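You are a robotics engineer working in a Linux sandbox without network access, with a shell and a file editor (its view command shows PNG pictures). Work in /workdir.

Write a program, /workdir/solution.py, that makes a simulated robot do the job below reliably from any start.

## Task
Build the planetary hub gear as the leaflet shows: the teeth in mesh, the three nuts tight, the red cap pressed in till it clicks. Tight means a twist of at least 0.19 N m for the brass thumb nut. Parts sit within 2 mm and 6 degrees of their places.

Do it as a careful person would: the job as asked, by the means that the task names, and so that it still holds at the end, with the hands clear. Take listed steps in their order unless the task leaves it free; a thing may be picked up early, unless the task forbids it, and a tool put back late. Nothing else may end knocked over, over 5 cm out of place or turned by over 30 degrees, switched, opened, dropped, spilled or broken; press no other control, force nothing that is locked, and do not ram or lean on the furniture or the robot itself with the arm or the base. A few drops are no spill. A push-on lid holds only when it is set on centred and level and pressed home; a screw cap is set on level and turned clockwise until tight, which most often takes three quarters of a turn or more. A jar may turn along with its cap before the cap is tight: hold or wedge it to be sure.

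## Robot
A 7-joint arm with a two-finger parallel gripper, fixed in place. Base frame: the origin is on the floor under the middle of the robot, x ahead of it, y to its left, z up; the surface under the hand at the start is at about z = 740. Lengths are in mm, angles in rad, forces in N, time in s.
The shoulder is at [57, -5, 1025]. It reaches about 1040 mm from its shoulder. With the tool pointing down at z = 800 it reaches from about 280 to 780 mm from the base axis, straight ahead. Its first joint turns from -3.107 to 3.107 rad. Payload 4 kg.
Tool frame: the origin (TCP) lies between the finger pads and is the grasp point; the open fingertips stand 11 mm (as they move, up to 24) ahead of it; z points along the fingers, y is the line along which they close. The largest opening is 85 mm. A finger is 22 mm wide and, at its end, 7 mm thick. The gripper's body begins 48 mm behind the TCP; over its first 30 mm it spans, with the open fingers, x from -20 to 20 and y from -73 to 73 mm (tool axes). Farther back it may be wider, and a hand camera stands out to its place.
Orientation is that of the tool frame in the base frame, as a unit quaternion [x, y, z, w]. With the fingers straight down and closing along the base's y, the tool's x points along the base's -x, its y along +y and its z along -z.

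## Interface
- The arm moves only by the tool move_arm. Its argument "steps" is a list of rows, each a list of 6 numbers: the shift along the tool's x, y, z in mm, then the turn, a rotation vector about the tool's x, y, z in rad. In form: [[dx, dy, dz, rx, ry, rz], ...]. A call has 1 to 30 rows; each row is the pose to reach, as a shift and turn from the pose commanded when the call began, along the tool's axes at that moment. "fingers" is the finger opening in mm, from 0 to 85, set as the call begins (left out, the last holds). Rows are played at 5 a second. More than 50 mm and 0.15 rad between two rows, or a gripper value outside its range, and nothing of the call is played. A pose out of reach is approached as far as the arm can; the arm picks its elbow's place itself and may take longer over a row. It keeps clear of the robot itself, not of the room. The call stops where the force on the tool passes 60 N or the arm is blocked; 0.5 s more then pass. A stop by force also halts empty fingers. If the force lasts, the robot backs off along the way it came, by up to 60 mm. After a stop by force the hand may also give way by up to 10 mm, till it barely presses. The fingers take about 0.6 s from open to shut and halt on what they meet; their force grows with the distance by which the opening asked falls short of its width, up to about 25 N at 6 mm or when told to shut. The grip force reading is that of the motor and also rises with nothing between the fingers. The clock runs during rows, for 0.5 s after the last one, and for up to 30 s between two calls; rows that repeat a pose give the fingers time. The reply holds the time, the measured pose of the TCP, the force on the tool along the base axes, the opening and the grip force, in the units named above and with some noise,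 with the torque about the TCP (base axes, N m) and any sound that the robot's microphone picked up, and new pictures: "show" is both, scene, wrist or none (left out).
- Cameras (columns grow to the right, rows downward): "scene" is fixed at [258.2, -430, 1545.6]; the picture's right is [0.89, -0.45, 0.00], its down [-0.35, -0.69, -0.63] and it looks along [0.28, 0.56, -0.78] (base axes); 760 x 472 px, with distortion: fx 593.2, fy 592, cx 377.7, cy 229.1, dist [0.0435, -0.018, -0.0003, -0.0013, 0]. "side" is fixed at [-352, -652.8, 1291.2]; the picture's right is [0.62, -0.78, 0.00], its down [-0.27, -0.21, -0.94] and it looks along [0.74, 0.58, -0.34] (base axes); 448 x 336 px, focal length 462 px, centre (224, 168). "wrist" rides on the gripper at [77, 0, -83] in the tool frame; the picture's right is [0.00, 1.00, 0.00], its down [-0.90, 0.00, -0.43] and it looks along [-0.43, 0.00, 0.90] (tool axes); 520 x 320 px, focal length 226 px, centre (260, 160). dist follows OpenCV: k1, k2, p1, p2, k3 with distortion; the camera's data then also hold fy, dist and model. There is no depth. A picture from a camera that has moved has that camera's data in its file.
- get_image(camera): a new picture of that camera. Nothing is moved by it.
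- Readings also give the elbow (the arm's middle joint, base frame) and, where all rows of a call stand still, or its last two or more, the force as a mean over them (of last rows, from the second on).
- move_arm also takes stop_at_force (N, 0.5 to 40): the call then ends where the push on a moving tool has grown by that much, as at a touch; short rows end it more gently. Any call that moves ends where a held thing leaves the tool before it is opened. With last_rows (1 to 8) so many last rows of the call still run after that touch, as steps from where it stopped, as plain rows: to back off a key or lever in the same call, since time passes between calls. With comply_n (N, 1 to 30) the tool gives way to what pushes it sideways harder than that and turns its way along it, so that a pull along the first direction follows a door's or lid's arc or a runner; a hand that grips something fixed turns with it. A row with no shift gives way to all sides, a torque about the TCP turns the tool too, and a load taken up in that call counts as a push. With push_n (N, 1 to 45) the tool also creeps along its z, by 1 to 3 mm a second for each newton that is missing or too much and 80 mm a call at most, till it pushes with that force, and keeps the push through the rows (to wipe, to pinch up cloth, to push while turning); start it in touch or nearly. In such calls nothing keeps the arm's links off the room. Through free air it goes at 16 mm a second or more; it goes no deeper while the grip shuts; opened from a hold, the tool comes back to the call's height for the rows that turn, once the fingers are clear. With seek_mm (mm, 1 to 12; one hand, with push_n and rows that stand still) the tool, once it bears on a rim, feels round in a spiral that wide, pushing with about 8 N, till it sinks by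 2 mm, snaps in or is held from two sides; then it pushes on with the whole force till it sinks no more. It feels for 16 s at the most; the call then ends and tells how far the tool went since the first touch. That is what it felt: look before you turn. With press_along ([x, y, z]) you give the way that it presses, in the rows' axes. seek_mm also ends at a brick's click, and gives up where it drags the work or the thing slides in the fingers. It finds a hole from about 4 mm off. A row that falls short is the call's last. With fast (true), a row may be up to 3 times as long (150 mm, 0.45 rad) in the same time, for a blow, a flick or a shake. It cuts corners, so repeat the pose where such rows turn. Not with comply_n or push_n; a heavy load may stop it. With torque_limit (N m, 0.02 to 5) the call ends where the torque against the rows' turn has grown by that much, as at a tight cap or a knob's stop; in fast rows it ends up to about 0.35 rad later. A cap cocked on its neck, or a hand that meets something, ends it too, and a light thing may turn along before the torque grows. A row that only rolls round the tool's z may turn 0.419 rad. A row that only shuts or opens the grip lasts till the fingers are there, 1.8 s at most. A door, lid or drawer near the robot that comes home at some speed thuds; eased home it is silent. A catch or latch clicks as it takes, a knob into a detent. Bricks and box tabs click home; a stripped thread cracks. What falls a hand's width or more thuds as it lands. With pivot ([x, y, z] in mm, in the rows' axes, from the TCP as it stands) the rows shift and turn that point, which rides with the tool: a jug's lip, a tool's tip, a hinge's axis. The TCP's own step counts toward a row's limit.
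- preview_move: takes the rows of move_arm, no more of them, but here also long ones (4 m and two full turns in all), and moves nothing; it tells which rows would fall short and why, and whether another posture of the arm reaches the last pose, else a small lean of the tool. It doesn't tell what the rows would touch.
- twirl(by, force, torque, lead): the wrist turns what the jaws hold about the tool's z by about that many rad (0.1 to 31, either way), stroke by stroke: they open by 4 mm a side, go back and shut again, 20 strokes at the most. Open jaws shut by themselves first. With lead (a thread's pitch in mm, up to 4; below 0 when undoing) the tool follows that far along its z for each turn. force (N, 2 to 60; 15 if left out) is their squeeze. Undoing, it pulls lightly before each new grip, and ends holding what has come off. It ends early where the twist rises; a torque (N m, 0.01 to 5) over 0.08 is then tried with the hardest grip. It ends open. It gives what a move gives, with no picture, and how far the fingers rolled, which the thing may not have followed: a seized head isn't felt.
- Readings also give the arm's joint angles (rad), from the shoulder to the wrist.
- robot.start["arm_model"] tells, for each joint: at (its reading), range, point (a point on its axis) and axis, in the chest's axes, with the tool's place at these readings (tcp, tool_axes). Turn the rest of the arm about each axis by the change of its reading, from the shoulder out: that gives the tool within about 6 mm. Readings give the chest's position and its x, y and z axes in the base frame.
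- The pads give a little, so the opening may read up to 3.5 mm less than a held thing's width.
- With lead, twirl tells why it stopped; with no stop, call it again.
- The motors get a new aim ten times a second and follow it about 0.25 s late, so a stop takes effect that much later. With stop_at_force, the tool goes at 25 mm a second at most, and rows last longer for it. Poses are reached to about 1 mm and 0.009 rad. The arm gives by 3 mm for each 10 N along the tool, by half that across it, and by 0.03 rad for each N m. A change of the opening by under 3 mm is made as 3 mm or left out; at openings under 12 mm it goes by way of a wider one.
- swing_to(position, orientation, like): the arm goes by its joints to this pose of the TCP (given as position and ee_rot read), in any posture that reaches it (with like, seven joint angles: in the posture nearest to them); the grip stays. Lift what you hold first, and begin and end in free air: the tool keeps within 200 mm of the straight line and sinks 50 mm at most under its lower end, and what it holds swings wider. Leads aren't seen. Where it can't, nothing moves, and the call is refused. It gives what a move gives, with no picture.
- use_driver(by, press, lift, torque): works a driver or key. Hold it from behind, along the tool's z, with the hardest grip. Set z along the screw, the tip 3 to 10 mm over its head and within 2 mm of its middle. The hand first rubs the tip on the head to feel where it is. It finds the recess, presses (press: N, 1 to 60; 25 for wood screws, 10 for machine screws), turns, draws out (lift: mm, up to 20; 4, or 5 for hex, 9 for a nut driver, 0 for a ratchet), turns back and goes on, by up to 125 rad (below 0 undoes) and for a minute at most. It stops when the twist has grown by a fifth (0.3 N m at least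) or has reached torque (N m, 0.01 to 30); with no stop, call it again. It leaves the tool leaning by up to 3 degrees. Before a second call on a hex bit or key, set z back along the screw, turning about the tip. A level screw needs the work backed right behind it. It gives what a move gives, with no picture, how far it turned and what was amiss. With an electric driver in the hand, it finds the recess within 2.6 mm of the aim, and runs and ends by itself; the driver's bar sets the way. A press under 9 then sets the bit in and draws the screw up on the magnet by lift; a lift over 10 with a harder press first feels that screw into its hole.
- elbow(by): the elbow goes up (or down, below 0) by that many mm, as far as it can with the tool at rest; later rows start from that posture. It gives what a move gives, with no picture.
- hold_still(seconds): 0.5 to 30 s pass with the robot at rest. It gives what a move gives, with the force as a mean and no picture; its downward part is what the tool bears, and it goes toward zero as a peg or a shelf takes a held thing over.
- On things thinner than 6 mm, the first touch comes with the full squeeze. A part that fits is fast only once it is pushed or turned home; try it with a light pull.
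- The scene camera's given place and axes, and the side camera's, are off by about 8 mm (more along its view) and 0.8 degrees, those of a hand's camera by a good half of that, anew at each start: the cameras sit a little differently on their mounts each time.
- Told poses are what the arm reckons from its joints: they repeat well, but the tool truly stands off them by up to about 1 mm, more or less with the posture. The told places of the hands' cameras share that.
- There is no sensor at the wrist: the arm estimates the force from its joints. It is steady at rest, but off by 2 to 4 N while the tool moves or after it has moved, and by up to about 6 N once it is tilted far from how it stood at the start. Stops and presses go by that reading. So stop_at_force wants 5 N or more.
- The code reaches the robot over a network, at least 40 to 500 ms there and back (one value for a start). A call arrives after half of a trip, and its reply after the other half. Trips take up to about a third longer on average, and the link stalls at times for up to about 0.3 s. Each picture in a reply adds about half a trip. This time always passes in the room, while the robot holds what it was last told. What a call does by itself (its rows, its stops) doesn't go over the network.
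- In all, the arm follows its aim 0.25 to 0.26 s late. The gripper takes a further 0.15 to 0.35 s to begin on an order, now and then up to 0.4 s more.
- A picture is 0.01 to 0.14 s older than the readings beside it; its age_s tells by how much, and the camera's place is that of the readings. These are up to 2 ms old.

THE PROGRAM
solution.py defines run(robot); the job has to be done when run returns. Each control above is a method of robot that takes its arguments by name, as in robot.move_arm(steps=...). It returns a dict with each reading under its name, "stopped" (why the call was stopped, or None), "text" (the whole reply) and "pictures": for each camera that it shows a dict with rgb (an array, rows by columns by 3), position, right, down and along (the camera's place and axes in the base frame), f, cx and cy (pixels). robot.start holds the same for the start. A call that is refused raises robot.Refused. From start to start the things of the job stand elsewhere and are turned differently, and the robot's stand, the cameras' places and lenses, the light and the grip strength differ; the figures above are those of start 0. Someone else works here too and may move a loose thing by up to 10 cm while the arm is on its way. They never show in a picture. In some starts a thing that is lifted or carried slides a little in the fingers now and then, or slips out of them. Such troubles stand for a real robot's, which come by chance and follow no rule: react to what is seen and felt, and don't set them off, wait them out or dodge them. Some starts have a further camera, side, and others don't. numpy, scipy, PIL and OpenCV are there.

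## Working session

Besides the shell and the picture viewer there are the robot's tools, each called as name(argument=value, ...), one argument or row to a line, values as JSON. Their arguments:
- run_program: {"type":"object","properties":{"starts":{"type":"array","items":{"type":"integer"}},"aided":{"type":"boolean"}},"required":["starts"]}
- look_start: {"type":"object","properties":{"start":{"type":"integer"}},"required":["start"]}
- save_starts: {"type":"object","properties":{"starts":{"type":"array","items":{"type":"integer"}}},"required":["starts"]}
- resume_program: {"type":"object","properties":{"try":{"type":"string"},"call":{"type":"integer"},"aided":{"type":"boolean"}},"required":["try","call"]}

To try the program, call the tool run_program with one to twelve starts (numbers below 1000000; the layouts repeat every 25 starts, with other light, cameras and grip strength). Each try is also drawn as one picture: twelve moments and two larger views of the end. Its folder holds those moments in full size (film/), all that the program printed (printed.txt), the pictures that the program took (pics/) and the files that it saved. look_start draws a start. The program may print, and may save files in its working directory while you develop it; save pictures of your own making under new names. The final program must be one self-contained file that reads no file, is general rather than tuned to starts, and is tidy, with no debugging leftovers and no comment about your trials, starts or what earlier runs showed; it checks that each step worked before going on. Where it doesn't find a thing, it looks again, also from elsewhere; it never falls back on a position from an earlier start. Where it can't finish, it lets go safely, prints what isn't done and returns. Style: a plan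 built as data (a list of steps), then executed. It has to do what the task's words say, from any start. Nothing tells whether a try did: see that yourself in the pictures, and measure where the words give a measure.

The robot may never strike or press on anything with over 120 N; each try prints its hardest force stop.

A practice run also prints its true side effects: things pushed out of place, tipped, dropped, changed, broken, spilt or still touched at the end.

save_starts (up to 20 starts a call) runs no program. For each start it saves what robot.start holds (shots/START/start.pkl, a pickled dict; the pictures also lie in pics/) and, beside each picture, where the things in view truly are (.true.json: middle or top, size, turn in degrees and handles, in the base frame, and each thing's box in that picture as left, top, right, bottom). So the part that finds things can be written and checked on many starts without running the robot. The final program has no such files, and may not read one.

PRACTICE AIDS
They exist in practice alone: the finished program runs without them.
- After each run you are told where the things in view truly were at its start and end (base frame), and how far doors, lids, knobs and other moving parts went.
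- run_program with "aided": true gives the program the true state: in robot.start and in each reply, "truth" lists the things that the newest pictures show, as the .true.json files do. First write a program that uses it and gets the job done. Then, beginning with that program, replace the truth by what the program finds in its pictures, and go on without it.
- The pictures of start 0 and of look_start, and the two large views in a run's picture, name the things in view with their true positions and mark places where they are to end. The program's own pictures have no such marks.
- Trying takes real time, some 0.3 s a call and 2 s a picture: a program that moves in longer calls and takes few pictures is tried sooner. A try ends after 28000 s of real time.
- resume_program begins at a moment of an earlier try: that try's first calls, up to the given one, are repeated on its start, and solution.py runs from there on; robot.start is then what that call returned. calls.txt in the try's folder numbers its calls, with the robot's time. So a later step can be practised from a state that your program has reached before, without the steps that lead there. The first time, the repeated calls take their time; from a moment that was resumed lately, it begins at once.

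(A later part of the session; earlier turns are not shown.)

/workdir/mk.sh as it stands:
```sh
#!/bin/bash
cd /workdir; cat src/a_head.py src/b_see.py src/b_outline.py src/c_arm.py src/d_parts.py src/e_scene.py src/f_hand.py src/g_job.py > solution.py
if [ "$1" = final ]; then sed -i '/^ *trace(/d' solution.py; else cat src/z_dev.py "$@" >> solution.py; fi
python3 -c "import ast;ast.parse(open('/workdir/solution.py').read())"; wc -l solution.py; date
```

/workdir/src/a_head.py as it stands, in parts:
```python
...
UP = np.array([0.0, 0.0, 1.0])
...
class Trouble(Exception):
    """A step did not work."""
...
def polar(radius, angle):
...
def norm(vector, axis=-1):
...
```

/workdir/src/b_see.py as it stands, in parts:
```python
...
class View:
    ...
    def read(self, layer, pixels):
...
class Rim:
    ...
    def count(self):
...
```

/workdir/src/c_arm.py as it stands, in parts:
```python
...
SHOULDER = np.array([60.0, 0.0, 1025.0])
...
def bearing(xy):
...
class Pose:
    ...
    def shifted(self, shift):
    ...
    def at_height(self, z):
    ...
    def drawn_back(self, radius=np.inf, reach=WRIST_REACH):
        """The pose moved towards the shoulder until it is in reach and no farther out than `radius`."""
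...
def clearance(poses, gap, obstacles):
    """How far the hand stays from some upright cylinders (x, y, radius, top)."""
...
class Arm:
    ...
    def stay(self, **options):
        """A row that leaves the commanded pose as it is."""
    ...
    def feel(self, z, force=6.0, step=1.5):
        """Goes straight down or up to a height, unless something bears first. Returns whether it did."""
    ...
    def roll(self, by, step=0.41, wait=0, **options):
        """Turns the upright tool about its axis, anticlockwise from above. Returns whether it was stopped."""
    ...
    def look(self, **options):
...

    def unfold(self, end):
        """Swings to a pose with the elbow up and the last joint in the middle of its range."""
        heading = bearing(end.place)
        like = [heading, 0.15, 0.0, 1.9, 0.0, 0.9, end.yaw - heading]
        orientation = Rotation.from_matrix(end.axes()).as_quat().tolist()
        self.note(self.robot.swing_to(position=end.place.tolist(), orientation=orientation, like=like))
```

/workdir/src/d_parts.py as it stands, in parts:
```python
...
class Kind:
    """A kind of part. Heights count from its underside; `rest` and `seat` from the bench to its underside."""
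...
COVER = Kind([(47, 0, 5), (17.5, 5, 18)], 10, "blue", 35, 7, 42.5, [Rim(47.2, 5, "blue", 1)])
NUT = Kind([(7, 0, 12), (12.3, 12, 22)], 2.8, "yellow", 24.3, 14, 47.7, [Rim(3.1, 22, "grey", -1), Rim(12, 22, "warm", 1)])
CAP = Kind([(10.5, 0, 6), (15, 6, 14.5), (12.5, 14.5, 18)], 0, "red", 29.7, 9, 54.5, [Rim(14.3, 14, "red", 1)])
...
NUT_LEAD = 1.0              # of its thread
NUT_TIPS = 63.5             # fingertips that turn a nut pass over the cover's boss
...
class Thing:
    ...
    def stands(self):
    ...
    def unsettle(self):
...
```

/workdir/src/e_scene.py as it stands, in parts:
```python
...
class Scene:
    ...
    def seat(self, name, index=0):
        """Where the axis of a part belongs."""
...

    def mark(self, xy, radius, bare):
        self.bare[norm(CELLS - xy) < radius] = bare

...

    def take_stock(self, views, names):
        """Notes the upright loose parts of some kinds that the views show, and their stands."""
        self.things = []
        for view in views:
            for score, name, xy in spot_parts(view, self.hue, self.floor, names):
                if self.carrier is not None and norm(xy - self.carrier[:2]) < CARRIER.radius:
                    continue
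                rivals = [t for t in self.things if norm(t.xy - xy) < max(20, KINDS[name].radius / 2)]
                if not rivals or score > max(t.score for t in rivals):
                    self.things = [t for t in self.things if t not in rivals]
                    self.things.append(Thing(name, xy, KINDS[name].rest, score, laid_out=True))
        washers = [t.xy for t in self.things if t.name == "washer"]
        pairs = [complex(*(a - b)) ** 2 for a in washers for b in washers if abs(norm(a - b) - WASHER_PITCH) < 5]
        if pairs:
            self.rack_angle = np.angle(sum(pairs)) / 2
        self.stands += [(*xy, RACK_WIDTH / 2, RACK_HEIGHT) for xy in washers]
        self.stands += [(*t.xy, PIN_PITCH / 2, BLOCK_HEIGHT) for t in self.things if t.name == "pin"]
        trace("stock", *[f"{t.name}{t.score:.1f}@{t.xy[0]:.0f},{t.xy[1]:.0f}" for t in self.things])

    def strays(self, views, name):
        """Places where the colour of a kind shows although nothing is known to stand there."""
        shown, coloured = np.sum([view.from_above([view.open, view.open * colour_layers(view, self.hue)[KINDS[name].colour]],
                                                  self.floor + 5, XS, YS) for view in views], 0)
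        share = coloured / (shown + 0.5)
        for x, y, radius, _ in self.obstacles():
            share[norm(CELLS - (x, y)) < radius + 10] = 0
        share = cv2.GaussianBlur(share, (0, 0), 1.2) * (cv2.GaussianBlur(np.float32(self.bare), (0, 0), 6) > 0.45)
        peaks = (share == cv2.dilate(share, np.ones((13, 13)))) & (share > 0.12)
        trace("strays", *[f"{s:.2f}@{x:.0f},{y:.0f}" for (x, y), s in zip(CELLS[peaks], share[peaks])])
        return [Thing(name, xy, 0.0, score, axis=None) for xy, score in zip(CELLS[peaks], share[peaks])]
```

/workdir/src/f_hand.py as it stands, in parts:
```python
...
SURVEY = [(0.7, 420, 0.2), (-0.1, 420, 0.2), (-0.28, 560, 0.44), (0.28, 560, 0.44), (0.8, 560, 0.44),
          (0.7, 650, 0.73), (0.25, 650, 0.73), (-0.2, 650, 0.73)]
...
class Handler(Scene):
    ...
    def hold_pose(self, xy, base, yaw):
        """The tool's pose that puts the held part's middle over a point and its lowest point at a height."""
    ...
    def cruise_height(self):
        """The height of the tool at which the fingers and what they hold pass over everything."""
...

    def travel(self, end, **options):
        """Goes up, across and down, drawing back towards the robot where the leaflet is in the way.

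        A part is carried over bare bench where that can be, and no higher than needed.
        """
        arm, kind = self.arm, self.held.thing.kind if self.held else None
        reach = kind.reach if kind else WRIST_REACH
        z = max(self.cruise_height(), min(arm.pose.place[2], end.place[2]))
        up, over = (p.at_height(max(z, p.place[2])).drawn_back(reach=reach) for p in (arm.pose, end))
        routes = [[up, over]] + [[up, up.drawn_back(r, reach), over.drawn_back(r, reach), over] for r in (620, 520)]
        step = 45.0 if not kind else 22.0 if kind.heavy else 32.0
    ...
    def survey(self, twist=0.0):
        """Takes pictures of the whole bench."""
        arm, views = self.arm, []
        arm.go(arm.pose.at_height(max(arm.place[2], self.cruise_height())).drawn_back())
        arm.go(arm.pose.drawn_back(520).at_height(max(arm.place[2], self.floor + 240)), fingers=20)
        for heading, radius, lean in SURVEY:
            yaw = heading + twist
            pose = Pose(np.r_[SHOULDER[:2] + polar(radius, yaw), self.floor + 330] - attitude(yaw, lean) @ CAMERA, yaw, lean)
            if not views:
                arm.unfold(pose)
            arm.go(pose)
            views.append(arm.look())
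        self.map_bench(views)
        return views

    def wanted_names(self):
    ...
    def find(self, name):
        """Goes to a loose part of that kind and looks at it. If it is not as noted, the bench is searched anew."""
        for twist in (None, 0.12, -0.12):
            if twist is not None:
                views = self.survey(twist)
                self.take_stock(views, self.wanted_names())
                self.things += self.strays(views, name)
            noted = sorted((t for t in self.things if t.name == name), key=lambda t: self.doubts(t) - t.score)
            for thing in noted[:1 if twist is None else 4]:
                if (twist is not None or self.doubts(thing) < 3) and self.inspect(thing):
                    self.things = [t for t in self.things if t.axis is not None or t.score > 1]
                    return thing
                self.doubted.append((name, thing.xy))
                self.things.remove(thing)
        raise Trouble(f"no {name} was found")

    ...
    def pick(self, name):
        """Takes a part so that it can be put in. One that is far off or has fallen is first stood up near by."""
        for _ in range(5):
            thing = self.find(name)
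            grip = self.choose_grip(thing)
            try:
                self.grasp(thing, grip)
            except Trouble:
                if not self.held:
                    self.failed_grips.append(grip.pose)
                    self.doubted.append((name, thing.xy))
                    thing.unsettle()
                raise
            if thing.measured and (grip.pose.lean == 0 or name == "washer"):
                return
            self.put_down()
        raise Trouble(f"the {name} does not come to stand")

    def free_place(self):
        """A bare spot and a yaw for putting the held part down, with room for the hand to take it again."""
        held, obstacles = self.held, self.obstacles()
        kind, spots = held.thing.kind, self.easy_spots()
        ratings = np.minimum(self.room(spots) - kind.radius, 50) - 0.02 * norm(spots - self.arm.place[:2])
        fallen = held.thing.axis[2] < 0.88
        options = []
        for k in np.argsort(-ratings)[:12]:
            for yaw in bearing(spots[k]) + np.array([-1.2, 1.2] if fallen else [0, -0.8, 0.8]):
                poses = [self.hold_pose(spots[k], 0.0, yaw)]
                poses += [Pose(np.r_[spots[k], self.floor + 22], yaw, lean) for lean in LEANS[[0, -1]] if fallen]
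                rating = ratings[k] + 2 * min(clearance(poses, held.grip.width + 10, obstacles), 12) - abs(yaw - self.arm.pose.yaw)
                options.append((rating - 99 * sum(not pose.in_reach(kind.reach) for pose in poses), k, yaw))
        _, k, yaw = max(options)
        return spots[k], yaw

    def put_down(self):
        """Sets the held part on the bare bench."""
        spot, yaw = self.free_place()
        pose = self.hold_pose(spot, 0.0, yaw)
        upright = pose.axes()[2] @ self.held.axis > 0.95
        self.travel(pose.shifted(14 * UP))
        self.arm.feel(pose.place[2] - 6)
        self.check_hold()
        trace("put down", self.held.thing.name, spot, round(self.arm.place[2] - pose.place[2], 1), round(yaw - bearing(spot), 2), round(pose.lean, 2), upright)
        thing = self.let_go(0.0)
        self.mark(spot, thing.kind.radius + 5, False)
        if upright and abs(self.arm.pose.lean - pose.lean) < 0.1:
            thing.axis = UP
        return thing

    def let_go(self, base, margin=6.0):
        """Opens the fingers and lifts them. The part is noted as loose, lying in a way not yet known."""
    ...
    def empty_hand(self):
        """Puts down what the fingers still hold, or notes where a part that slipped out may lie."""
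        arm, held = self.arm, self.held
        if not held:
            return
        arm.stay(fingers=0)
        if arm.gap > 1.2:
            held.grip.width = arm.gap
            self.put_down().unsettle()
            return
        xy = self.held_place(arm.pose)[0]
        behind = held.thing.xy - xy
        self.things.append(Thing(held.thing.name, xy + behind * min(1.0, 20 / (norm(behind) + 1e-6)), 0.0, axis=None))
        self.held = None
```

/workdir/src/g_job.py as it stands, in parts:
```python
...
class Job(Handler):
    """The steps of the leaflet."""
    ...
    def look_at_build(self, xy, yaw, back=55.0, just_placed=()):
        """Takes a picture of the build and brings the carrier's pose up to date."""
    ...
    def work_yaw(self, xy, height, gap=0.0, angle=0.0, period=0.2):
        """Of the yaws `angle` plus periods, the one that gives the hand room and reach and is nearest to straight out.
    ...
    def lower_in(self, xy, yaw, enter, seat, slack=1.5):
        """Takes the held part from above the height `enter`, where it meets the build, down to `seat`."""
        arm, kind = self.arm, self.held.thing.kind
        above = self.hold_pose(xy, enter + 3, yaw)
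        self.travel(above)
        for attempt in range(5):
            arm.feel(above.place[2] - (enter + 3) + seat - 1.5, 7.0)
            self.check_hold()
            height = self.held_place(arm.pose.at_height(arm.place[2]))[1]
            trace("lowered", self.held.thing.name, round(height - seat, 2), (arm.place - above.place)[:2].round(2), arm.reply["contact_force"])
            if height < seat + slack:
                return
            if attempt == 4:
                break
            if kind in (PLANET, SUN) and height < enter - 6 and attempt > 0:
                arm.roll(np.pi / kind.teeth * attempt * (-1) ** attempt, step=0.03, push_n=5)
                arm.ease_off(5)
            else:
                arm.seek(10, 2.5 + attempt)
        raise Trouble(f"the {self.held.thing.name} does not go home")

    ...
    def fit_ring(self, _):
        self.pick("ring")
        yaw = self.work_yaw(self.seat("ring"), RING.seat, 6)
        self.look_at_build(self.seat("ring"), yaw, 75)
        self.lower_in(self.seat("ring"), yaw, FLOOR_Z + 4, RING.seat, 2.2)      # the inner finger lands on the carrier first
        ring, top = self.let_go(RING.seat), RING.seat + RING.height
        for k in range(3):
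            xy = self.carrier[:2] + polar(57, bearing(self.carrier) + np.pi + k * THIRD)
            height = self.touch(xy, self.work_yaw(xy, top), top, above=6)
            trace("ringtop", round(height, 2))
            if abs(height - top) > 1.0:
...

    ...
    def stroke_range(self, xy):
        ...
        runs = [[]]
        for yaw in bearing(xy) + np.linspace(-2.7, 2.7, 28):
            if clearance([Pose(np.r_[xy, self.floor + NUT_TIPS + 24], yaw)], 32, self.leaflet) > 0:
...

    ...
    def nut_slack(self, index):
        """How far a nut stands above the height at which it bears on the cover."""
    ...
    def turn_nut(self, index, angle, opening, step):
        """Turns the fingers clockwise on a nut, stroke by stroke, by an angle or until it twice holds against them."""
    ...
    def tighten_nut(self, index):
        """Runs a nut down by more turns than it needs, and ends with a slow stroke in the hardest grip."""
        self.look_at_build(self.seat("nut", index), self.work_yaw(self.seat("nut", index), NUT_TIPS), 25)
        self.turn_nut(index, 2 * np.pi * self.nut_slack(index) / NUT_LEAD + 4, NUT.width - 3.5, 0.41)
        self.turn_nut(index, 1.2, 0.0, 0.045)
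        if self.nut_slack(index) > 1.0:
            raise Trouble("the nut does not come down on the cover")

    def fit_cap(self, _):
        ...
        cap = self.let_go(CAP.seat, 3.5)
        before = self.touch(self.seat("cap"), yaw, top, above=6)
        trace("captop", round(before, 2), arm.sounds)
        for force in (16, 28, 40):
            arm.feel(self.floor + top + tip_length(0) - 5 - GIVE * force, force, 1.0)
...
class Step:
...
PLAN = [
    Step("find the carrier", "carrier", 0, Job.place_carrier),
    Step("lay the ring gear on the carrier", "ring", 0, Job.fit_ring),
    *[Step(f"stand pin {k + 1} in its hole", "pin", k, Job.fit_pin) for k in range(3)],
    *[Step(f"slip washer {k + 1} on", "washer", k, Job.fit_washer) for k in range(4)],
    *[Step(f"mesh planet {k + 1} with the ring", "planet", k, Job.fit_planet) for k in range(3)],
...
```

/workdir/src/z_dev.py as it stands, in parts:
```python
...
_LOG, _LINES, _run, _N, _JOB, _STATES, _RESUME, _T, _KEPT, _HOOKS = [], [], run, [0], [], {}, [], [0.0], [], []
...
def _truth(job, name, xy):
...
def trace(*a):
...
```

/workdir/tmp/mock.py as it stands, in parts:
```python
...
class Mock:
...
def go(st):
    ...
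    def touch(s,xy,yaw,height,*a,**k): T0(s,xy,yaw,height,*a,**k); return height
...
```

```bash
cd /workdir && python3 - <<'EOF'
import re
def sub(f,a,b):
    s=open(f).read(); assert s.count(a)==1,(f,a,s.count(a)); open(f,'w').write(s.replace(a,b))
# posture
sub('src/c_arm.py','''    def unfold(self, end):
''','''    def wrist_flipped(self):
        """Whether the wrist is bent backwards, which leaves an upright tool too little roll one way."""
        return self.reply["joint angles"][5] < 0

    def unfold(self, end):
''')
sub('src/f_hand.py','''    def travel(self, end, **options):
        """Goes up, across and down, drawing back towards the robot where the leaflet is in the way.
''','''    def begin_high(self, pose):
        """Rises, draws back and swings into the usual posture at a pose high over the near bench."""
        arm = self.arm
        arm.go(arm.pose.at_height(max(arm.place[2], self.cruise_height())).drawn_back())
        arm.go(arm.pose.drawn_back(480).at_height(max(arm.place[2], self.floor + 240)), fingers=20)
        arm.unfold(pose)

    def travel(self, end, **options):
        """Goes to a pose. An empty hand that is to stand upright gets there in the usual posture."""
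        for arrived in (False, True):
            if not self.held and end.lean == 0 and self.arm.wrist_flipped():
                gap, heading = self.arm.gap, bearing(self.arm.place)
                self.begin_high(Pose(np.r_[SHOULDER[:2] + polar(420, heading), self.floor + 260], heading))
                options.setdefault("fingers", gap)
            elif arrived:
                return
            self.cross(end, **options)

    def cross(self, end, **options):
        """Goes up, across and down, drawing back towards the robot where the leaflet is in the way.
''')
sub('src/f_hand.py','''        arm.go(arm.pose.at_height(max(arm.place[2], self.cruise_height())).drawn_back())
        arm.go(arm.pose.drawn_back(520).at_height(max(arm.place[2], self.floor + 240)), fingers=20)
        for heading, radius, lean in SURVEY:''','''        for heading, radius, lean in SURVEY:''')
sub('src/f_hand.py','''                arm.unfold(pose)
            arm.go(pose)''','''                self.begin_high(pose)
            arm.go(pose)''')
sub('src/f_hand.py','self.put_down().unsettle()','self.put_down()')
sub('src/f_hand.py','''            thing.axis = UP
        return thing

    def let_go''','''            thing.axis = UP

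    def let_go''')
sub('src/f_hand.py','self.take_stock(views, self.wanted_names())','self.take_stock(views, self.wanted_names(), name)')
sub('src/e_scene.py','''    def take_stock(self, views, names):
        """Notes the upright loose parts of some kinds that the views show, and their stands."""''','''    def take_stock(self, views, names, sought=None):
        """Notes the upright loose parts that the views show, and their stands. In doubt a part is of the kind sought."""''')
sub('src/e_scene.py','''                rivals = [t for t in self.things if norm(t.xy - xy)''','''                score += 0.7 * (name == sought and score > 1.5)
                rivals = [t for t in self.things if norm(t.xy - xy)''')
sub('src/e_scene.py','''        share = cv2.GaussianBlur(share, (0, 0), 1.2) * (cv2.GaussianBlur(np.float32(self.bare), (0, 0), 6) > 0.45)
''','''        share = cv2.GaussianBlur(share * self.bench_top(), (0, 0), 1.2)
''')
sub('src/e_scene.py','''    def mark(self, xy''','''    def bench_top(self):
        """The cells that lie well inside the outline of the bare bench."""
        outlines = cv2.findContours(np.uint8(self.bare), cv2.RETR_EXTERNAL, cv2.CHAIN_APPROX_SIMPLE)[0]
        inside = cv2.fillConvexPoly(np.zeros(self.bare.shape, np.uint8), cv2.convexHull(max(outlines, key=cv2.contourArea)), 1)
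        return cv2.erode(inside, np.ones((9, 9)), borderValue=0) > 0

    def mark(self, xy''')
# lowering
sub('src/g_job.py','''        above = self.hold_pose(xy, enter + 3, yaw)
        self.travel(above)
        for attempt in range(5):
            arm.feel(above.place[2] - (enter + 3) + seat - 1.5, 7.0)
''','''        home = self.hold_pose(xy, seat, yaw)
        self.travel(home.shifted((enter + 11 - seat) * UP))
        for attempt in range(5):
            arm.feel(home.place[2] - 1.5, 7.0)
''')
sub('src/g_job.py','(arm.place - above.place)[:2]','(arm.place - home.place)[:2]')
sub('src/g_job.py','''            if attempt == 4:
                break''','''            if attempt == 4 or height > enter + 3:
                break''')
sub('src/g_job.py','RING.seat, 2.2)','RING.seat, 2.5)')
sub('src/g_job.py','np.linspace(-2.7, 2.7, 28)','np.linspace(-2.5, 2.5, 26)')
sub('src/g_job.py','''        """Runs a nut down by more turns than it needs, and ends with a slow stroke in the hardest grip."""
        self.look_at_build(self.seat("nut", index), self.work_yaw(self.seat("nut", index), NUT_TIPS), 25)
        self.turn_nut(index, 2 * np.pi * self.nut_slack(index) / NUT_LEAD + 4, NUT.width - 3.5, 0.41)
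        self.turn_nut(index, 1.2, 0.0, 0.045)
        if self.nut_slack(index) > 1.0:
            raise Trouble("the nut does not come down on the cover")
''','''        """Runs a nut down until a further turn brings it no lower, and ends with a slow stroke in the hardest grip."""
        self.look_at_build(self.seat("nut", index), self.work_yaw(self.seat("nut", index), NUT_TIPS), 25)
        slack = self.nut_slack(index)
        for _ in range(4):
            self.turn_nut(index, 2 * np.pi * max(slack / NUT_LEAD, 1.0), NUT.width - 3.5, 0.41)
            before, slack = slack, self.nut_slack(index)
            if slack < 1.5 and before - slack < 0.5 * NUT_LEAD:
                self.turn_nut(index, 1.2, 0.0, 0.045)
                return
        raise Trouble("the nut does not come down on the cover")
''')
sub('src/d_parts.py','NUT = Kind([(7, 0, 12), (12.3, 12, 22)], 2.8, "yellow", 24.3, 14, 47.7,','NUT = Kind([(7, 0, 12), (12.3, 12, 22)], 2.8, "yellow", 24.3, 14, 48.0,')
sub('src/g_job.py','''        before = self.touch(self.seat("cap"), yaw, top, above=6)
        trace("captop", round(before, 2), arm.sounds)
''','''        self.touch(self.seat("cap"), yaw, top, above=6)
        trace("captop", round(arm.place[2] - self.floor - 24.1, 2), arm.sounds)
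''')
EOF
cat > tmp/dev_nut3.py <<'EOF'

def _flip(job, _):
    arm = job.arm
    def q(t): trace("FLIP", t, np.round(arm.reply["joint angles"], 2), arm.place, round(arm.pose.yaw, 2), _T[0])
    z = job.floor + 130
    try:
        job.travel(Pose(np.r_[SHOULDER[:2] + polar(560, 0.9), z], 0.9, 1.05)); q("leaned")
        arm.go(Pose(np.r_[SHOULDER[:2] + polar(560, 1.1), z], 0.75, 1.05)); q("aside")
        arm.go(Pose(np.r_[SHOULDER[:2] + polar(560, 1.1), z], 0.75, 0.05)); q("up")
        job.travel(Pose(np.r_[SHOULDER[:2] + polar(560, 0.5), z], 0.5, 0)); q("after")
    except Exception as e:
        trace("FLIP failed", repr(e)[:300]); q("end")
def _nutlab(job, index):
    arm = job.arm; rng = np.random.default_rng(1); xy = job.seat("nut", 0)
    def yaw():
        t = _truth(job, "nut", xy); return t and norm(np.array(t[0][:2]) - xy) < 5 and t[2]
    def test(by, step=0.045, **k):
        arm.roll(by, step, 3, fingers=0, **k); arm.stay()
        a, f = arm.reply["ft_torque"][2], arm.reply["gripper_force"]
        arm.stay(fingers=31); arm.stay(); b = arm.reply["ft_torque"][2]
        if arm.pose.yaw < bearing(xy) - 1.5: arm.roll(2.0 + rng.random())
        return round(by, 2), round(a - b, 2), f, yaw()
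    arm.look(); trace("LAB tight", yaw())
    trace("LAB peak", *[test(-rng.uniform(0.04, 0.3)) for _ in range(16)])
    trace("LAB undo", *[test(0.1) for _ in range(8)])
    trace("LAB redo", *[test(-0.08) for _ in range(18)])
    trace("LAB fast", *[test(-2.0, 0.41) for _ in range(4)])
    trace("LAB slow", *[test(-1.0, 0.04) for _ in range(3)])
_find0 = Job.find
def _find(job, name):
    if name == "nut":
        for t in job.things:
            tr = t.name == "nut" and _truth(job, "nut", t.xy)
            if tr and norm(np.array(tr[0][:2]) - t.xy) < 8: t.score += 3
    return _find0(job, name)
Job.find = _find
_steps = {s.text: s for s in PLAN}
_names0 = [s.part for s in PLAN if s.part != "carrier"]
Job.wanted_names = lambda job: list(dict.fromkeys(_names0))
_rims0 = Job.carrier_rims
Job.carrier_rims = lambda job, built: (_rims0(job, built)[3:] if ("cover", 0) in built else _rims0(job, built))
PLAN[:] = [PLAN[0], Step("flip", "cap", 0, _flip), _steps["put the cover on"], _steps["start nut 1 on its stud"], _steps["tighten nut 1"], Step("lab", "cap", 0, _nutlab)]
ATTEMPTS = 2
EOF
./mk.sh && python3 tmp/mock.py 0 13 2>&1 | tail -8 | cut -c1-600; ./mk.sh tmp/dev_nut3.py
```

```text
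1769 solution.py
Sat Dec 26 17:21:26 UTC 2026
['[355] STEP press the cap in t 710.0 cpu 2.7'] 0 troubles PRINT The hub gear is built.
0 t 748 calls 376 max stretch 722 cpu 2
['[374] STEP press the cap in t 753.9 cpu 5.2'] 0 troubles PRINT The hub gear is built.
13 t 795 calls 396 max stretch 725 cpu 2
[39] dragged [-16.2  -4.6] [-16.2  -4.6  -0. ] [0, 0, 0] 0
1812 solution.py
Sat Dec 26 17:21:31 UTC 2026
```

run_program(
  starts=[2,6,11,0],
  aided=true,
)

```text
start 2: the program ran to its end; ended at 694 s after 330 calls; force stops 0; side effects: none; picture: runs/016_start2/film.png
truly, at the start (base frame, mm): planet carrier middle [454.0, 164.0, 768.0], turned 16.0 degrees; black ring gear middle [740.0, 342.0, 749.0], turned 128.0 degrees; planet pin middle [556.0, 394.0, 766.0], turned -119.0 degrees; planet gear middle [761.0, -45.0, 752.0], turned -129.0 degrees; planet pin middle [534.0, 355.0, 766.0], turned -119.0 degrees; planet gear middle [646.0, 78.0, 752.0], turned -174.0 degrees; planet pin middle [513.0, 317.0, 766.0], turned -119.0 degrees; planet gear middle [678.0, -159.0, 752.0], turned -177.0 degrees; bronze thrust washer middle [609.0, 9.0, 756.0], turned -100.0 degrees; bronze thrust washer middle [601.0, -36.0, 756.0], turned -100.0 degrees; bronze thrust washer middle [592.0, -82.0, 756.0], turned -100.0 degrees; bronze thrust washer middle [584.0, -127.0, 756.0], turned -100.0 degrees; sun gear middle [723.0, 159.0, 752.0], turned -146.0 degrees; blue carrier cover middle [693.0, 539.0, 749.0], turned 86.0 degrees; brass thumb nut middle [521.0, -76.0, 751.0], turned 81.0 degrees; brass thumb nut middle [514.0, -139.0, 751.0], turned -96.0 degrees
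truly, at the end (base frame, mm): planet carrier middle [453.0, 162.0, 768.0], turned 14.0 degrees; black ring gear middle [740.0, 342.0, 749.0], turned 128.0 degrees; planet pin middle [556.0, 394.0, 766.0], turned -119.0 degrees; planet gear middle [761.0, -45.0, 752.0], turned -129.0 degrees; planet pin middle [534.0, 355.0, 766.0], turned -119.0 degrees; planet gear middle [646.0, 78.0, 752.0], turned -174.0 degrees; planet pin middle [513.0, 317.0, 766.0], turned -119.0 degrees; planet gear middle [678.0, -159.0, 752.0], turned -177.0 degrees; bronze thrust washer middle [609.0, 9.0, 756.0], turned -100.0 degrees; bronze thrust washer middle [601.0, -36.0, 756.0], turned -100.0 degrees; bronze thrust washer middle [592.0, -82.0, 756.0], turned -100.0 degrees; bronze thrust washer middle [584.0, -127.0, 756.0], turned -100.0 degrees; sun gear middle [723.0, 159.0, 752.0], turned -146.0 degrees; blue carrier cover middle [454.0, 162.0, 791.0], turned 14.0 degrees; brass thumb nut middle [521.0, -76.0, 751.0], turned 81.0 degrees; brass thumb nut middle [417.0, 173.0, 799.0], turned -83.0 degrees
['[124] STEP lab t 352.2 cpu 5.6'] 0 troubles PRINT The hub gear is built.

start 6: the program ran to its end; ended at 658 s after 326 calls; force stops 0; side effects: none; picture: runs/016_start6/film.png
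truly, at the start (base frame, mm): planet carrier middle [612.0, 189.0, 768.0], turned -85.0 degrees; black ring gear middle [677.0, 357.0, 749.0], turned 102.0 degrees; planet pin middle [485.0, 318.0, 766.0], turned -113.0 degrees; planet gear middle [746.0, 12.0, 752.0], turned -38.0 degrees; planet pin middle [468.0, 278.0, 766.0], turned -113.0 degrees; planet gear middle [581.0, -187.0, 752.0], turned 123.0 degrees; planet pin middle [451.0, 237.0, 766.0], turned -113.0 degrees; planet gear middle [386.0, 165.0, 752.0], turned 11.0 degrees; bronze thrust washer middle [476.0, 50.0, 756.0], turned -84.0 degrees; bronze thrust washer middle [480.0, 4.0, 756.0], turned -84.0 degrees; bronze thrust washer middle [485.0, -42.0, 756.0], turned -84.0 degrees; bronze thrust washer middle [489.0, -88.0, 756.0], turned -84.0 degrees; sun gear middle [695.0, -110.0, 752.0], turned -32.0 degrees; blue carrier cover middle [571.0, 650.0, 749.0], turned 103.0 degrees; brass thumb nut middle [720.0, 240.0, 751.0], turned 180.0 degrees; brass thumb nut middle [663.0, 36.0, 751.0], turned -77.0 degrees
truly, at the end (base frame, mm): planet carrier middle [610.0, 188.0, 768.0], turned -85.0 degrees; black ring gear middle [677.0, 357.0, 749.0], turned 102.0 degrees; planet pin middle [485.0, 318.0, 766.0], turned -113.0 degrees; planet gear middle [746.0, 12.0, 752.0], turned -38.0 degrees; planet pin middle [468.0, 278.0, 766.0], turned -113.0 degrees; planet gear middle [581.0, -187.0, 752.0], turned 123.0 degrees; planet pin middle [451.0, 237.0, 766.0], turned -113.0 degrees; planet gear middle [386.0, 165.0, 752.0], turned 11.0 degrees; bronze thrust washer middle [476.0, 50.0, 756.0], turned -84.0 degrees; bronze thrust washer middle [480.0, 4.0, 756.0], turned -84.0 degrees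; bronze thrust washer middle [485.0, -42.0, 756.0], turned -84.0 degrees; bronze thrust washer middle [489.0, -88.0, 756.0], turned -84.0 degrees; sun gear middle [695.0, -110.0, 752.0], turned -32.0 degrees; blue carrier cover middle [611.0, 188.0, 791.0], turned 35.0 degrees; brass thumb nut middle [625.0, 222.0, 799.0], turned 123.0 degrees; brass thumb nut middle [663.0, 36.0, 751.0], turned -77.0 degrees
['[120] STEP lab t 345.1 cpu 5.5'] 0 troubles PRINT The hub gear is built.

start 11: the program ran to its end; ended at 649 s after 338 calls; force stops 0; side effects: none; picture: runs/016_start11/film.png
truly, at the start (base frame, mm): planet carrier middle [544.0, 213.0, 768.0], turned 175.0 degrees; black ring gear middle [711.0, 424.0, 749.0], turned -30.0 degrees; planet pin middle [444.0, 408.0, 766.0], turned -57.0 degrees; planet gear middle [631.0, 60.0, 752.0], turned -100.0 degrees; planet pin middle [468.0, 371.0, 766.0], turned -57.0 degrees; planet gear middle [497.0, -212.0, 752.0], turned 170.0 degrees; planet pin middle [492.0, 334.0, 766.0], turned -57.0 degrees; planet gear middle [582.0, -120.0, 752.0], turned 85.0 degrees; bronze thrust washer middle [536.0, 86.0, 756.0], turned -85.0 degrees; bronze thrust washer middle [540.0, 40.0, 756.0], turned -85.0 degrees; bronze thrust washer middle [544.0, -6.0, 756.0], turned -85.0 degrees; bronze thrust washer middle [549.0, -52.0, 756.0], turned -85.0 degrees; sun gear middle [877.0, -78.0, 752.0], turned 69.0 degrees; blue carrier cover middle [574.0, 622.0, 749.0], turned -107.0 degrees; brass thumb nut middle [382.0, 99.0, 751.0], turned -34.0 degrees; brass thumb nut middle [654.0, 147.0, 751.0], turned 17.0 degrees
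truly, at the end (base frame, mm): planet carrier middle [510.0, 234.0, 768.0], turned 104.0 degrees; black ring gear middle [711.0, 424.0, 749.0], turned -30.0 degrees; planet pin middle [444.0, 408.0, 766.0], turned -57.0 degrees; planet gear middle [631.0, 60.0, 752.0], turned -100.0 degrees; planet pin middle [468.0, 371.0, 766.0], turned -57.0 degrees; planet gear middle [497.0, -212.0, 752.0], turned 170.0 degrees; planet pin middle [492.0, 334.0, 766.0], turned -57.0 degrees; planet gear middle [582.0, -120.0, 752.0], turned 85.0 degrees; bronze thrust washer middle [536.0, 86.0, 756.0], turned -85.0 degrees; bronze thrust washer middle [540.0, 40.0, 756.0], turned -85.0 degrees; bronze thrust washer middle [544.0, -6.0, 756.0], turned -85.0 degrees; bronze thrust washer middle [549.0, -52.0, 756.0], turned -85.0 degrees; sun gear middle [877.0, -78.0, 752.0], turned 69.0 degrees; blue carrier cover middle [510.0, 234.0, 791.0], turned 104.0 degrees; brass thumb nut middle [382.0, 99.0, 751.0], turned -34.0 degrees; brass thumb nut middle [546.0, 243.0, 799.0], turned -73.0 degrees
['[132] STEP lab t 361.1 cpu 5.8'] 0 troubles PRINT The hub gear is built.

start 0: the program ran to its end; ended at 591 s after 328 calls; force stops 0; side effects: none; picture: runs/016_start0/film.png
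truly, at the start (base frame, mm): planet carrier middle [511.0, 132.0, 768.0], turned -166.0 degrees; black ring gear middle [698.0, 246.0, 749.0], turned 121.0 degrees; planet pin middle [528.0, 345.0, 766.0], turned -94.0 degrees; planet gear middle [641.0, -91.0, 752.0], turned 18.0 degrees; planet pin middle [526.0, 301.0, 766.0], turned -94.0 degrees; planet gear middle [396.0, -101.0, 752.0], turned 76.0 degrees; planet pin middle [523.0, 258.0, 766.0], turned -94.0 degrees; planet gear middle [749.0, 79.0, 752.0], turned -56.0 degrees; bronze thrust washer middle [552.0, -5.0, 756.0], turned -97.0 degrees; bronze thrust washer middle [547.0, -51.0, 756.0], turned -97.0 degrees; bronze thrust washer middle [541.0, -96.0, 756.0], turned -97.0 degrees; bronze thrust washer middle [535.0, -142.0, 756.0], turned -97.0 degrees; sun gear middle [460.0, -47.0, 752.0], turned -65.0 degrees; blue carrier cover middle [538.0, 534.0, 749.0], turned 93.0 degrees; brass thumb nut middle [366.0, 42.0, 751.0], turned -156.0 degrees; brass thumb nut middle [611.0, -243.0, 751.0], turned -176.0 degrees
truly, at the end (base frame, mm): planet carrier middle [509.0, 132.0, 768.0], turned -167.0 degrees; black ring gear middle [698.0, 246.0, 749.0], turned 121.0 degrees; planet pin middle [528.0, 345.0, 766.0], turned -94.0 degrees; planet gear middle [641.0, -91.0, 752.0], turned 18.0 degrees; planet pin middle [526.0, 301.0, 766.0], turned -94.0 degrees; planet gear middle [396.0, -101.0, 752.0], turned 76.0 degrees; planet pin middle [523.0, 258.0, 766.0], turned -94.0 degrees; planet gear middle [749.0, 79.0, 752.0], turned -56.0 degrees; bronze thrust washer middle [552.0, -5.0, 756.0], turned -97.0 degrees; bronze thrust washer middle [547.0, -51.0, 756.0], turned -97.0 degrees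; bronze thrust washer middle [541.0, -96.0, 756.0], turned -97.0 degrees; bronze thrust washer middle [535.0, -142.0, 756.0], turned -97.0 degrees; sun gear middle [460.0, -47.0, 752.0], turned -65.0 degrees; blue carrier cover middle [510.0, 132.0, 791.0], turned 73.0 degrees; brass thumb nut middle [501.0, 168.0, 799.0], turned -179.0 degrees; brass thumb nut middle [611.0, -243.0, 751.0], turned -176.0 degrees
['[122] STEP lab t 305.4 cpu 5.0'] 0 troubles PRINT The hub gear is built.
```

```bash
cd /workdir; grep -hE "FLIP|LAB|nutslack|reaim" runs/016_start{2,6,0,11}/trace.txt | sed 's/np.float64//g; s/, /,/g' | cut -c1-480
```

```text
[39] FLIP leaned [ 1.    0.74  0.13  2.38  0.05 -1.03 -0.1 ] [406.9 438.9 869.2] 0.9 85.6
[40] FLIP aside [ 1.63  0.76  0.34  2.3  -0.55 -0.83 -0.16] [313.9 498.2 869.4] 0.75 87.2
[41] FLIP up [ 1.37  0.74  0.48  1.41 -0.35  1.02 -0.08] [314.3 498.2 870. ] 0.75 90.2
[42] FLIP after [ 0.76  0.78  0.5   1.35 -0.39  1.11  0.29] [551.4 268.4 869.3] 0.5 92.9
[88] nutslack 6.1
[110] nutslack 0.3
[120] nutslack 0.3
[125] LAB tight -79.0
[190] LAB peak (-0.17,-0.01,21.6,-79.0) (-0.29,-0.03,21.8,-79.0) (-0.08,0.2,21.9,-80.0) (-0.29,0.09,22.0,-80.0) (-0.12,0.05,21.7,-80.0) (-0.26,-0.01,21.4,-80.0) (-0.15,0.09,21.2,-80.0) (-0.18,0.05,21.5,-80.0) (-0.05,0.15,21.8,-80.0) (-0.24,-0.2,22.1,-80.0) (-0.18,0.06,21.6,-81.0) (-0.13,-0.08,21.3,-81.0) (-0.24,-0.14,22.0,-81.0) (-0.12,0.1,21.9,-81.0) (-0.16,-0.09,22.1,-81.0) (-0.07,-0.09,21.7,-81.0)
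[222] LAB undo (0.1,-0.09,21.4,-81.0) (0.1,-0.02,22.4,-81.0) (0.1,0.02,22.1,-81.0) (0.1,-0.1,21.9,-80.0) (0.1,-0.17,21.8,-80.0) (0.1,-0.13,21.4,-79.0) (0.1,-0.01,21.3,-79.0) (0.1,0.05,22.2,-79.0)
[295] LAB redo (-0.08,0.18,21.7,-79.0) (-0.08,0.0,21.8,-79.0) (-0.08,0.06,21.8,-79.0) (-0.08,-0.04,22.0,-79.0) (-0.08,-0.08,21.9,-79.0) (-0.08,0.1,21.8,-80.0) (-0.08,0.13,21.6,-80.0) (-0.08,0.14,21.8,-80.0) (-0.08,0.19,21.9,-80.0) (-0.08,0.01,21.5,-80.0) (-0.08,-0.05,21.7,-80.0) (-0.08,-0.07,21.8,-80.0) (-0.08,0.15,21.2,-80.0) (-0.08,-0.03,22.3,-81.0) (-0.08,-0.03,21.7,-81.0) (-0.08,0.01,22.0,-81.0) (-0.08,-0.01,21.4,-81.0) (-0.08,-0.07,21.7,-81.0)
[314] LAB fast (-2.0,0.14,22.2,-81.0) (-2.0,-0.04,21.9,-81.0) (-2.0,0.11,22.5,-81.0) (-2.0,-0.16,22.1,-82.0)
[327] LAB slow (-1.0,0.01,22.0,-82.0) (-1.0,0.03,21.7,-83.0) (-1.0,0.11,21.8,-83.0)
[35] FLIP leaned [ 0.98  0.73  0.11  2.38  0.04 -1.02 -0.08] [406.7 438.2 869.2] 0.9 72.7
[36] FLIP aside [ 1.61  0.75  0.3   2.3  -0.57 -0.84 -0.13] [313.5 498.3 868.5] 0.75 74.2
[37] FLIP up [ 1.4   0.75  0.51  1.42 -0.38  1.02 -0.06] [313.5 498.8 869.6] 0.75 77.0
[38] FLIP after [ 0.79  0.79  0.56  1.35 -0.43  1.12  0.31] [551.8 268.5 868.9] 0.5 79.6
[84] nutslack 5.9
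[106] nutslack 0.4
[116] nutslack 0.3
[121] LAB tight 128.0
[186] LAB peak (-0.17,0.04,19.9,128.0) (-0.29,0.14,19.9,128.0) (-0.08,0.2,19.1,127.0) (-0.29,0.06,19.9,127.0) (-0.12,0.08,19.6,127.0) (-0.26,0.0,19.7,127.0) (-0.15,0.21,19.6,127.0) (-0.18,0.06,19.9,126.0) (-0.05,0.06,19.2,126.0) (-0.24,0.07,20.1,126.0) (-0.18,0.12,19.4,126.0) (-0.13,0.15,19.7,126.0) (-0.24,0.13,19.7,126.0) (-0.12,0.1,19.9,125.0) (-0.16,0.12,20.1,125.0) (-0.07,0.21,20.0,125.0)
[218] LAB undo (0.1,-0.15,20.0,126.0) (0.1,-0.03,19.8,126.0) (0.1,0.03,19.7,126.0) (0.1,-0.05,19.8,126.0) (0.1,-0.06,19.9,127.0) (0.1,0.16,20.2,127.0) (0.1,-0.05,20.3,127.0) (0.1,-0.02,19.3,127.0)
[291] LAB redo (-0.08,0.14,20.6,127.0) (-0.08,0.13,20.1,127.0) (-0.08,-0.01,19.6,127.0) (-0.08,0.01,20.2,127.0) (-0.08,0.02,20.1,127.0) (-0.08,0.0,19.6,127.0) (-0.08,0.08,19.5,126.0) (-0.08,0.17,19.9,126.0) (-0.08,0.08,19.6,126.0) (-0.08,0.07,19.7,126.0) (-0.08,-0.02,20.2,126.0) (-0.08,0.09,19.8,126.0) (-0.08,0.14,20.4,126.0) (-0.08,0.16,20.2,126.0) (-0.08,0.11,19.8,125.0) (-0.08,0.02,20.0,125.0) (-0.08,-0.09,19.7,125.0) (-0.08,0.01,19.6,125.0)
[310] LAB fast (-2.0,-0.04,19.8,125.0) (-2.0,-0.21,19.9,125.0) (-2.0,-0.2,19.9,125.0) (-2.0,0.14,19.3,124.0)
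[323] LAB slow (-1.0,0.05,19.3,124.0) (-1.0,0.07,19.9,123.0) (-1.0,0.11,20.5,123.0)
[38] FLIP leaned [ 0.96  0.73  0.08  2.38  0.04 -1.02 -0.07] [408.3 438.5 870.5] 0.9 73.2
[39] FLIP aside [ 1.6   0.75  0.29  2.29 -0.59 -0.85 -0.11] [313.6 499.3 870.1] 0.75 74.6
[40] FLIP up [ 1.4   0.76  0.54  1.41 -0.4   1.04 -0.05] [314.5 498.5 870.4] 0.75 77.4
[41] FLIP after [ 0.79  0.79  0.55  1.35 -0.44  1.12  0.32] [551.6 268.2 869.5] 0.5 79.9
[87] nutslack 6.0
[108] nutslack 0.4
[118] nutslack 0.4
[123] LAB tight -169.0
[188] LAB peak (-0.17,0.23,24.8,-170.0) (-0.29,0.09,24.8,-170.0) (-0.08,0.07,25.1,-170.0) (-0.29,0.08,25.1,-170.0) (-0.12,0.15,24.6,-170.0) (-0.15,0.13,25.0,-171.0) (-0.15,-0.04,24.8,-171.0) (-0.18,0.14,24.9,-171.0) (-0.05,0.18,24.7,-172.0) (-0.24,-0.02,24.9,-172.0) (-0.18,0.11,24.4,-172.0) (-0.13,0.08,25.0,-173.0) (-0.24,0.05,25.0,-173.0) (-0.12,0.17,25.0,-173.0) (-0.16,0.02,24.9,-173.0) (-0.07,0.02,24.3,-173.0)
[220] LAB undo (0.1,0.01,24.4,-173.0) (0.1,-0.1,24.8,-173.0) (0.1,-0.25,24.7,-172.0) (0.1,0.0,24.8,-172.0) (0.1,0.04,24.7,-171.0) (0.1,-0.1,25.0,-171.0) (0.1,0.06,25.0,-171.0) (0.1,-0.09,24.6,-171.0)
[292] LAB redo (-0.08,0.01,24.8,-171.0) (-0.08,0.06,25.2,-172.0) (-0.08,0.16,24.9,-172.0) (-0.08,0.05,24.5,-172.0) (-0.08,-0.01,24.3,-172.0) (-0.08,-0.05,24.8,-172.0) (-0.08,0.04,24.9,-172.0) (-0.08,0.23,24.6,-173.0) (-0.08,0.12,24.9,-173.0) (-0.08,-0.04,25.3,-173.0) (-0.08,0.05,24.9,-173.0) (-0.08,0.13,25.1,-173.0) (-0.08,0.05,25.2,-173.0) (-0.08,0.15,25.1,-173.0) (-0.08,0.18,24.6,-174.0) (-0.08,0.05,24.8,-174.0) (-0.08,0.06,24.7,-174.0) (-0.08,-0.04,25.1,-174.0)
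[312] LAB fast (-2.0,-0.05,24.3,-174.0) (-2.0,0.0,24.8,-175.0) (-2.0,0.11,24.8,-176.0) (-2.0,-0.06,24.8,-177.0)
[325] LAB slow (-1.0,0.21,24.4,-177.0) (-1.0,0.18,25.0,-178.0) (-1.0,0.18,25.3,-179.0)
[38] FLIP leaned [ 0.91  0.73  0.02  2.38  0.02 -1.02 -0.03] [407.4 438.2 870.6] 0.9 72.8
[39] FLIP aside [ 1.54  0.74  0.22  2.3  -0.59 -0.87 -0.07] [313.5 498.6 870.1] 0.75 74.2
[40] FLIP up [ 1.46  0.78  0.64  1.42 -0.49  1.06  0.01] [314.  498.4 870.6] 0.75 77.0
[41] FLIP after [ 0.85  0.82  0.67  1.36 -0.52  1.15  0.38] [551.8 267.7 869. ] 0.5 79.5
[96] nutslack 6.1
[118] nutslack 0.3
[128] nutslack 0.4
[133] LAB tight -3.0
[198] LAB peak (-0.17,0.07,41.4,-3.0) (-0.29,0.13,41.9,-6.0) (-0.08,0.07,42.1,-6.0) (-0.29,0.16,42.0,-7.0) (-0.12,0.18,41.6,-10.0) (-0.26,0.22,41.6,-10.0) (-0.15,0.24,41.6,-13.0) (-0.18,0.14,41.4,-13.0) (-0.05,0.0,41.9,-13.0) (-0.24,0.31,42.1,-14.0) (-0.18,0.08,41.5,-16.0) (-0.13,0.13,42.4,-16.0) (-0.24,0.19,42.1,-16.0) (-0.12,0.19,41.8,-19.0) (-0.16,0.11,42.1,-20.0) (-0.07,0.17,41.8,-20.0)
[230] LAB undo (0.1,-0.05,41.9,-19.0) (0.1,-0.07,41.8,-19.0) (0.1,0.04,42.2,-19.0) (0.1,-0.11,41.8,-18.0) (0.1,-0.13,41.7,-16.0) (0.1,-0.29,42.0,-14.0) (0.1,-0.22,41.8,-13.0) (0.1,0.02,41.3,-13.0)
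[303] LAB redo (-0.08,0.21,41.8,-13.0) (-0.08,0.1,42.0,-13.0) (-0.08,0.0,41.8,-13.0) (-0.08,0.09,41.6,-13.0) (-0.08,0.21,42.0,-13.0) (-0.08,0.25,41.4,-16.0) (-0.08,0.25,41.8,-16.0) (-0.08,0.16,41.9,-16.0) (-0.08,0.12,41.2,-16.0) (-0.08,0.03,41.8,-16.0) (-0.08,0.03,42.3,-16.0) (-0.08,0.21,41.7,-17.0) (-0.08,0.18,42.0,-18.0) (-0.08,0.27,41.8,-18.0) (-0.08,0.19,41.7,-19.0) (-0.08,0.21,41.4,-19.0) (-0.08,-0.02,41.8,-19.0) (-0.08,0.0,41.9,-19.0)
[322] LAB fast (-2.0,0.09,41.8,-22.0) (-2.0,0.27,41.7,-38.0) (-2.0,0.18,41.5,-49.0) (-2.0,0.06,42.1,-57.0)
[335] LAB slow (-1.0,0.19,42.2,-65.0) (-1.0,0.11,41.8,-70.0) (-1.0,0.12,41.5,-73.0)
```

```bash
cd /workdir && python3 - <<'EOF'
def sub(f,a,b):
    s=open(f).read(); assert s.count(a)==1,(f,a,s.count(a)); open(f,'w').write(s.replace(a,b))
sub('src/f_hand.py','''                rating = ratings[k] + 2 * min(clearance(poses, held.grip.width + 10, obstacles), 12) - abs(yaw - self.arm.pose.yaw)
''','''                room = clearance(poses, held.grip.width + 10, obstacles)
                rating = ratings[k] + 2 * min(room, 12) - 2 * abs(yaw - bearing(spots[k]))
''')
EOF
cat > tmp/dev_short.py <<'EOF'

_steps = {s.text: s for s in PLAN}
_names0 = [(s.part, s.index) for s in PLAN if s.part != "carrier"]
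Job.wanted_names = lambda job: list({p: None for p, i in _names0 if (p, i) not in job.built})
PLAN[:] = [s for s in PLAN if s.part not in ("nut",)] + [_steps["start nut 1 on its stud"]]
ATTEMPTS = 6
_begin0 = Job.begin_high
def _begin(job, pose):
    q = job.arm.reply["joint angles"]; _begin0(job, pose); trace("HIGH", np.round(q, 1), np.round(job.arm.reply["joint angles"], 1))
Job.begin_high = _begin
EOF
sed -i 's/^_SEED, _MAXDROPS, _TOSS = .*/_SEED, _MAXDROPS, _TOSS = 0, 6, 0.4/; s/^_RATE = .*/_RATE = dict(ring=0.3, pin=0.3, washer=0.2, planet=0.25, sun=0.6, cover=0.4, nut=0.9, cap=0.8)/' tmp/dev_inject.py; ./mk.sh tmp/dev_inject.py tmp/dev_short.py
```

```text
1809 solution.py
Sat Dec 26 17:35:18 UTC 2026
```

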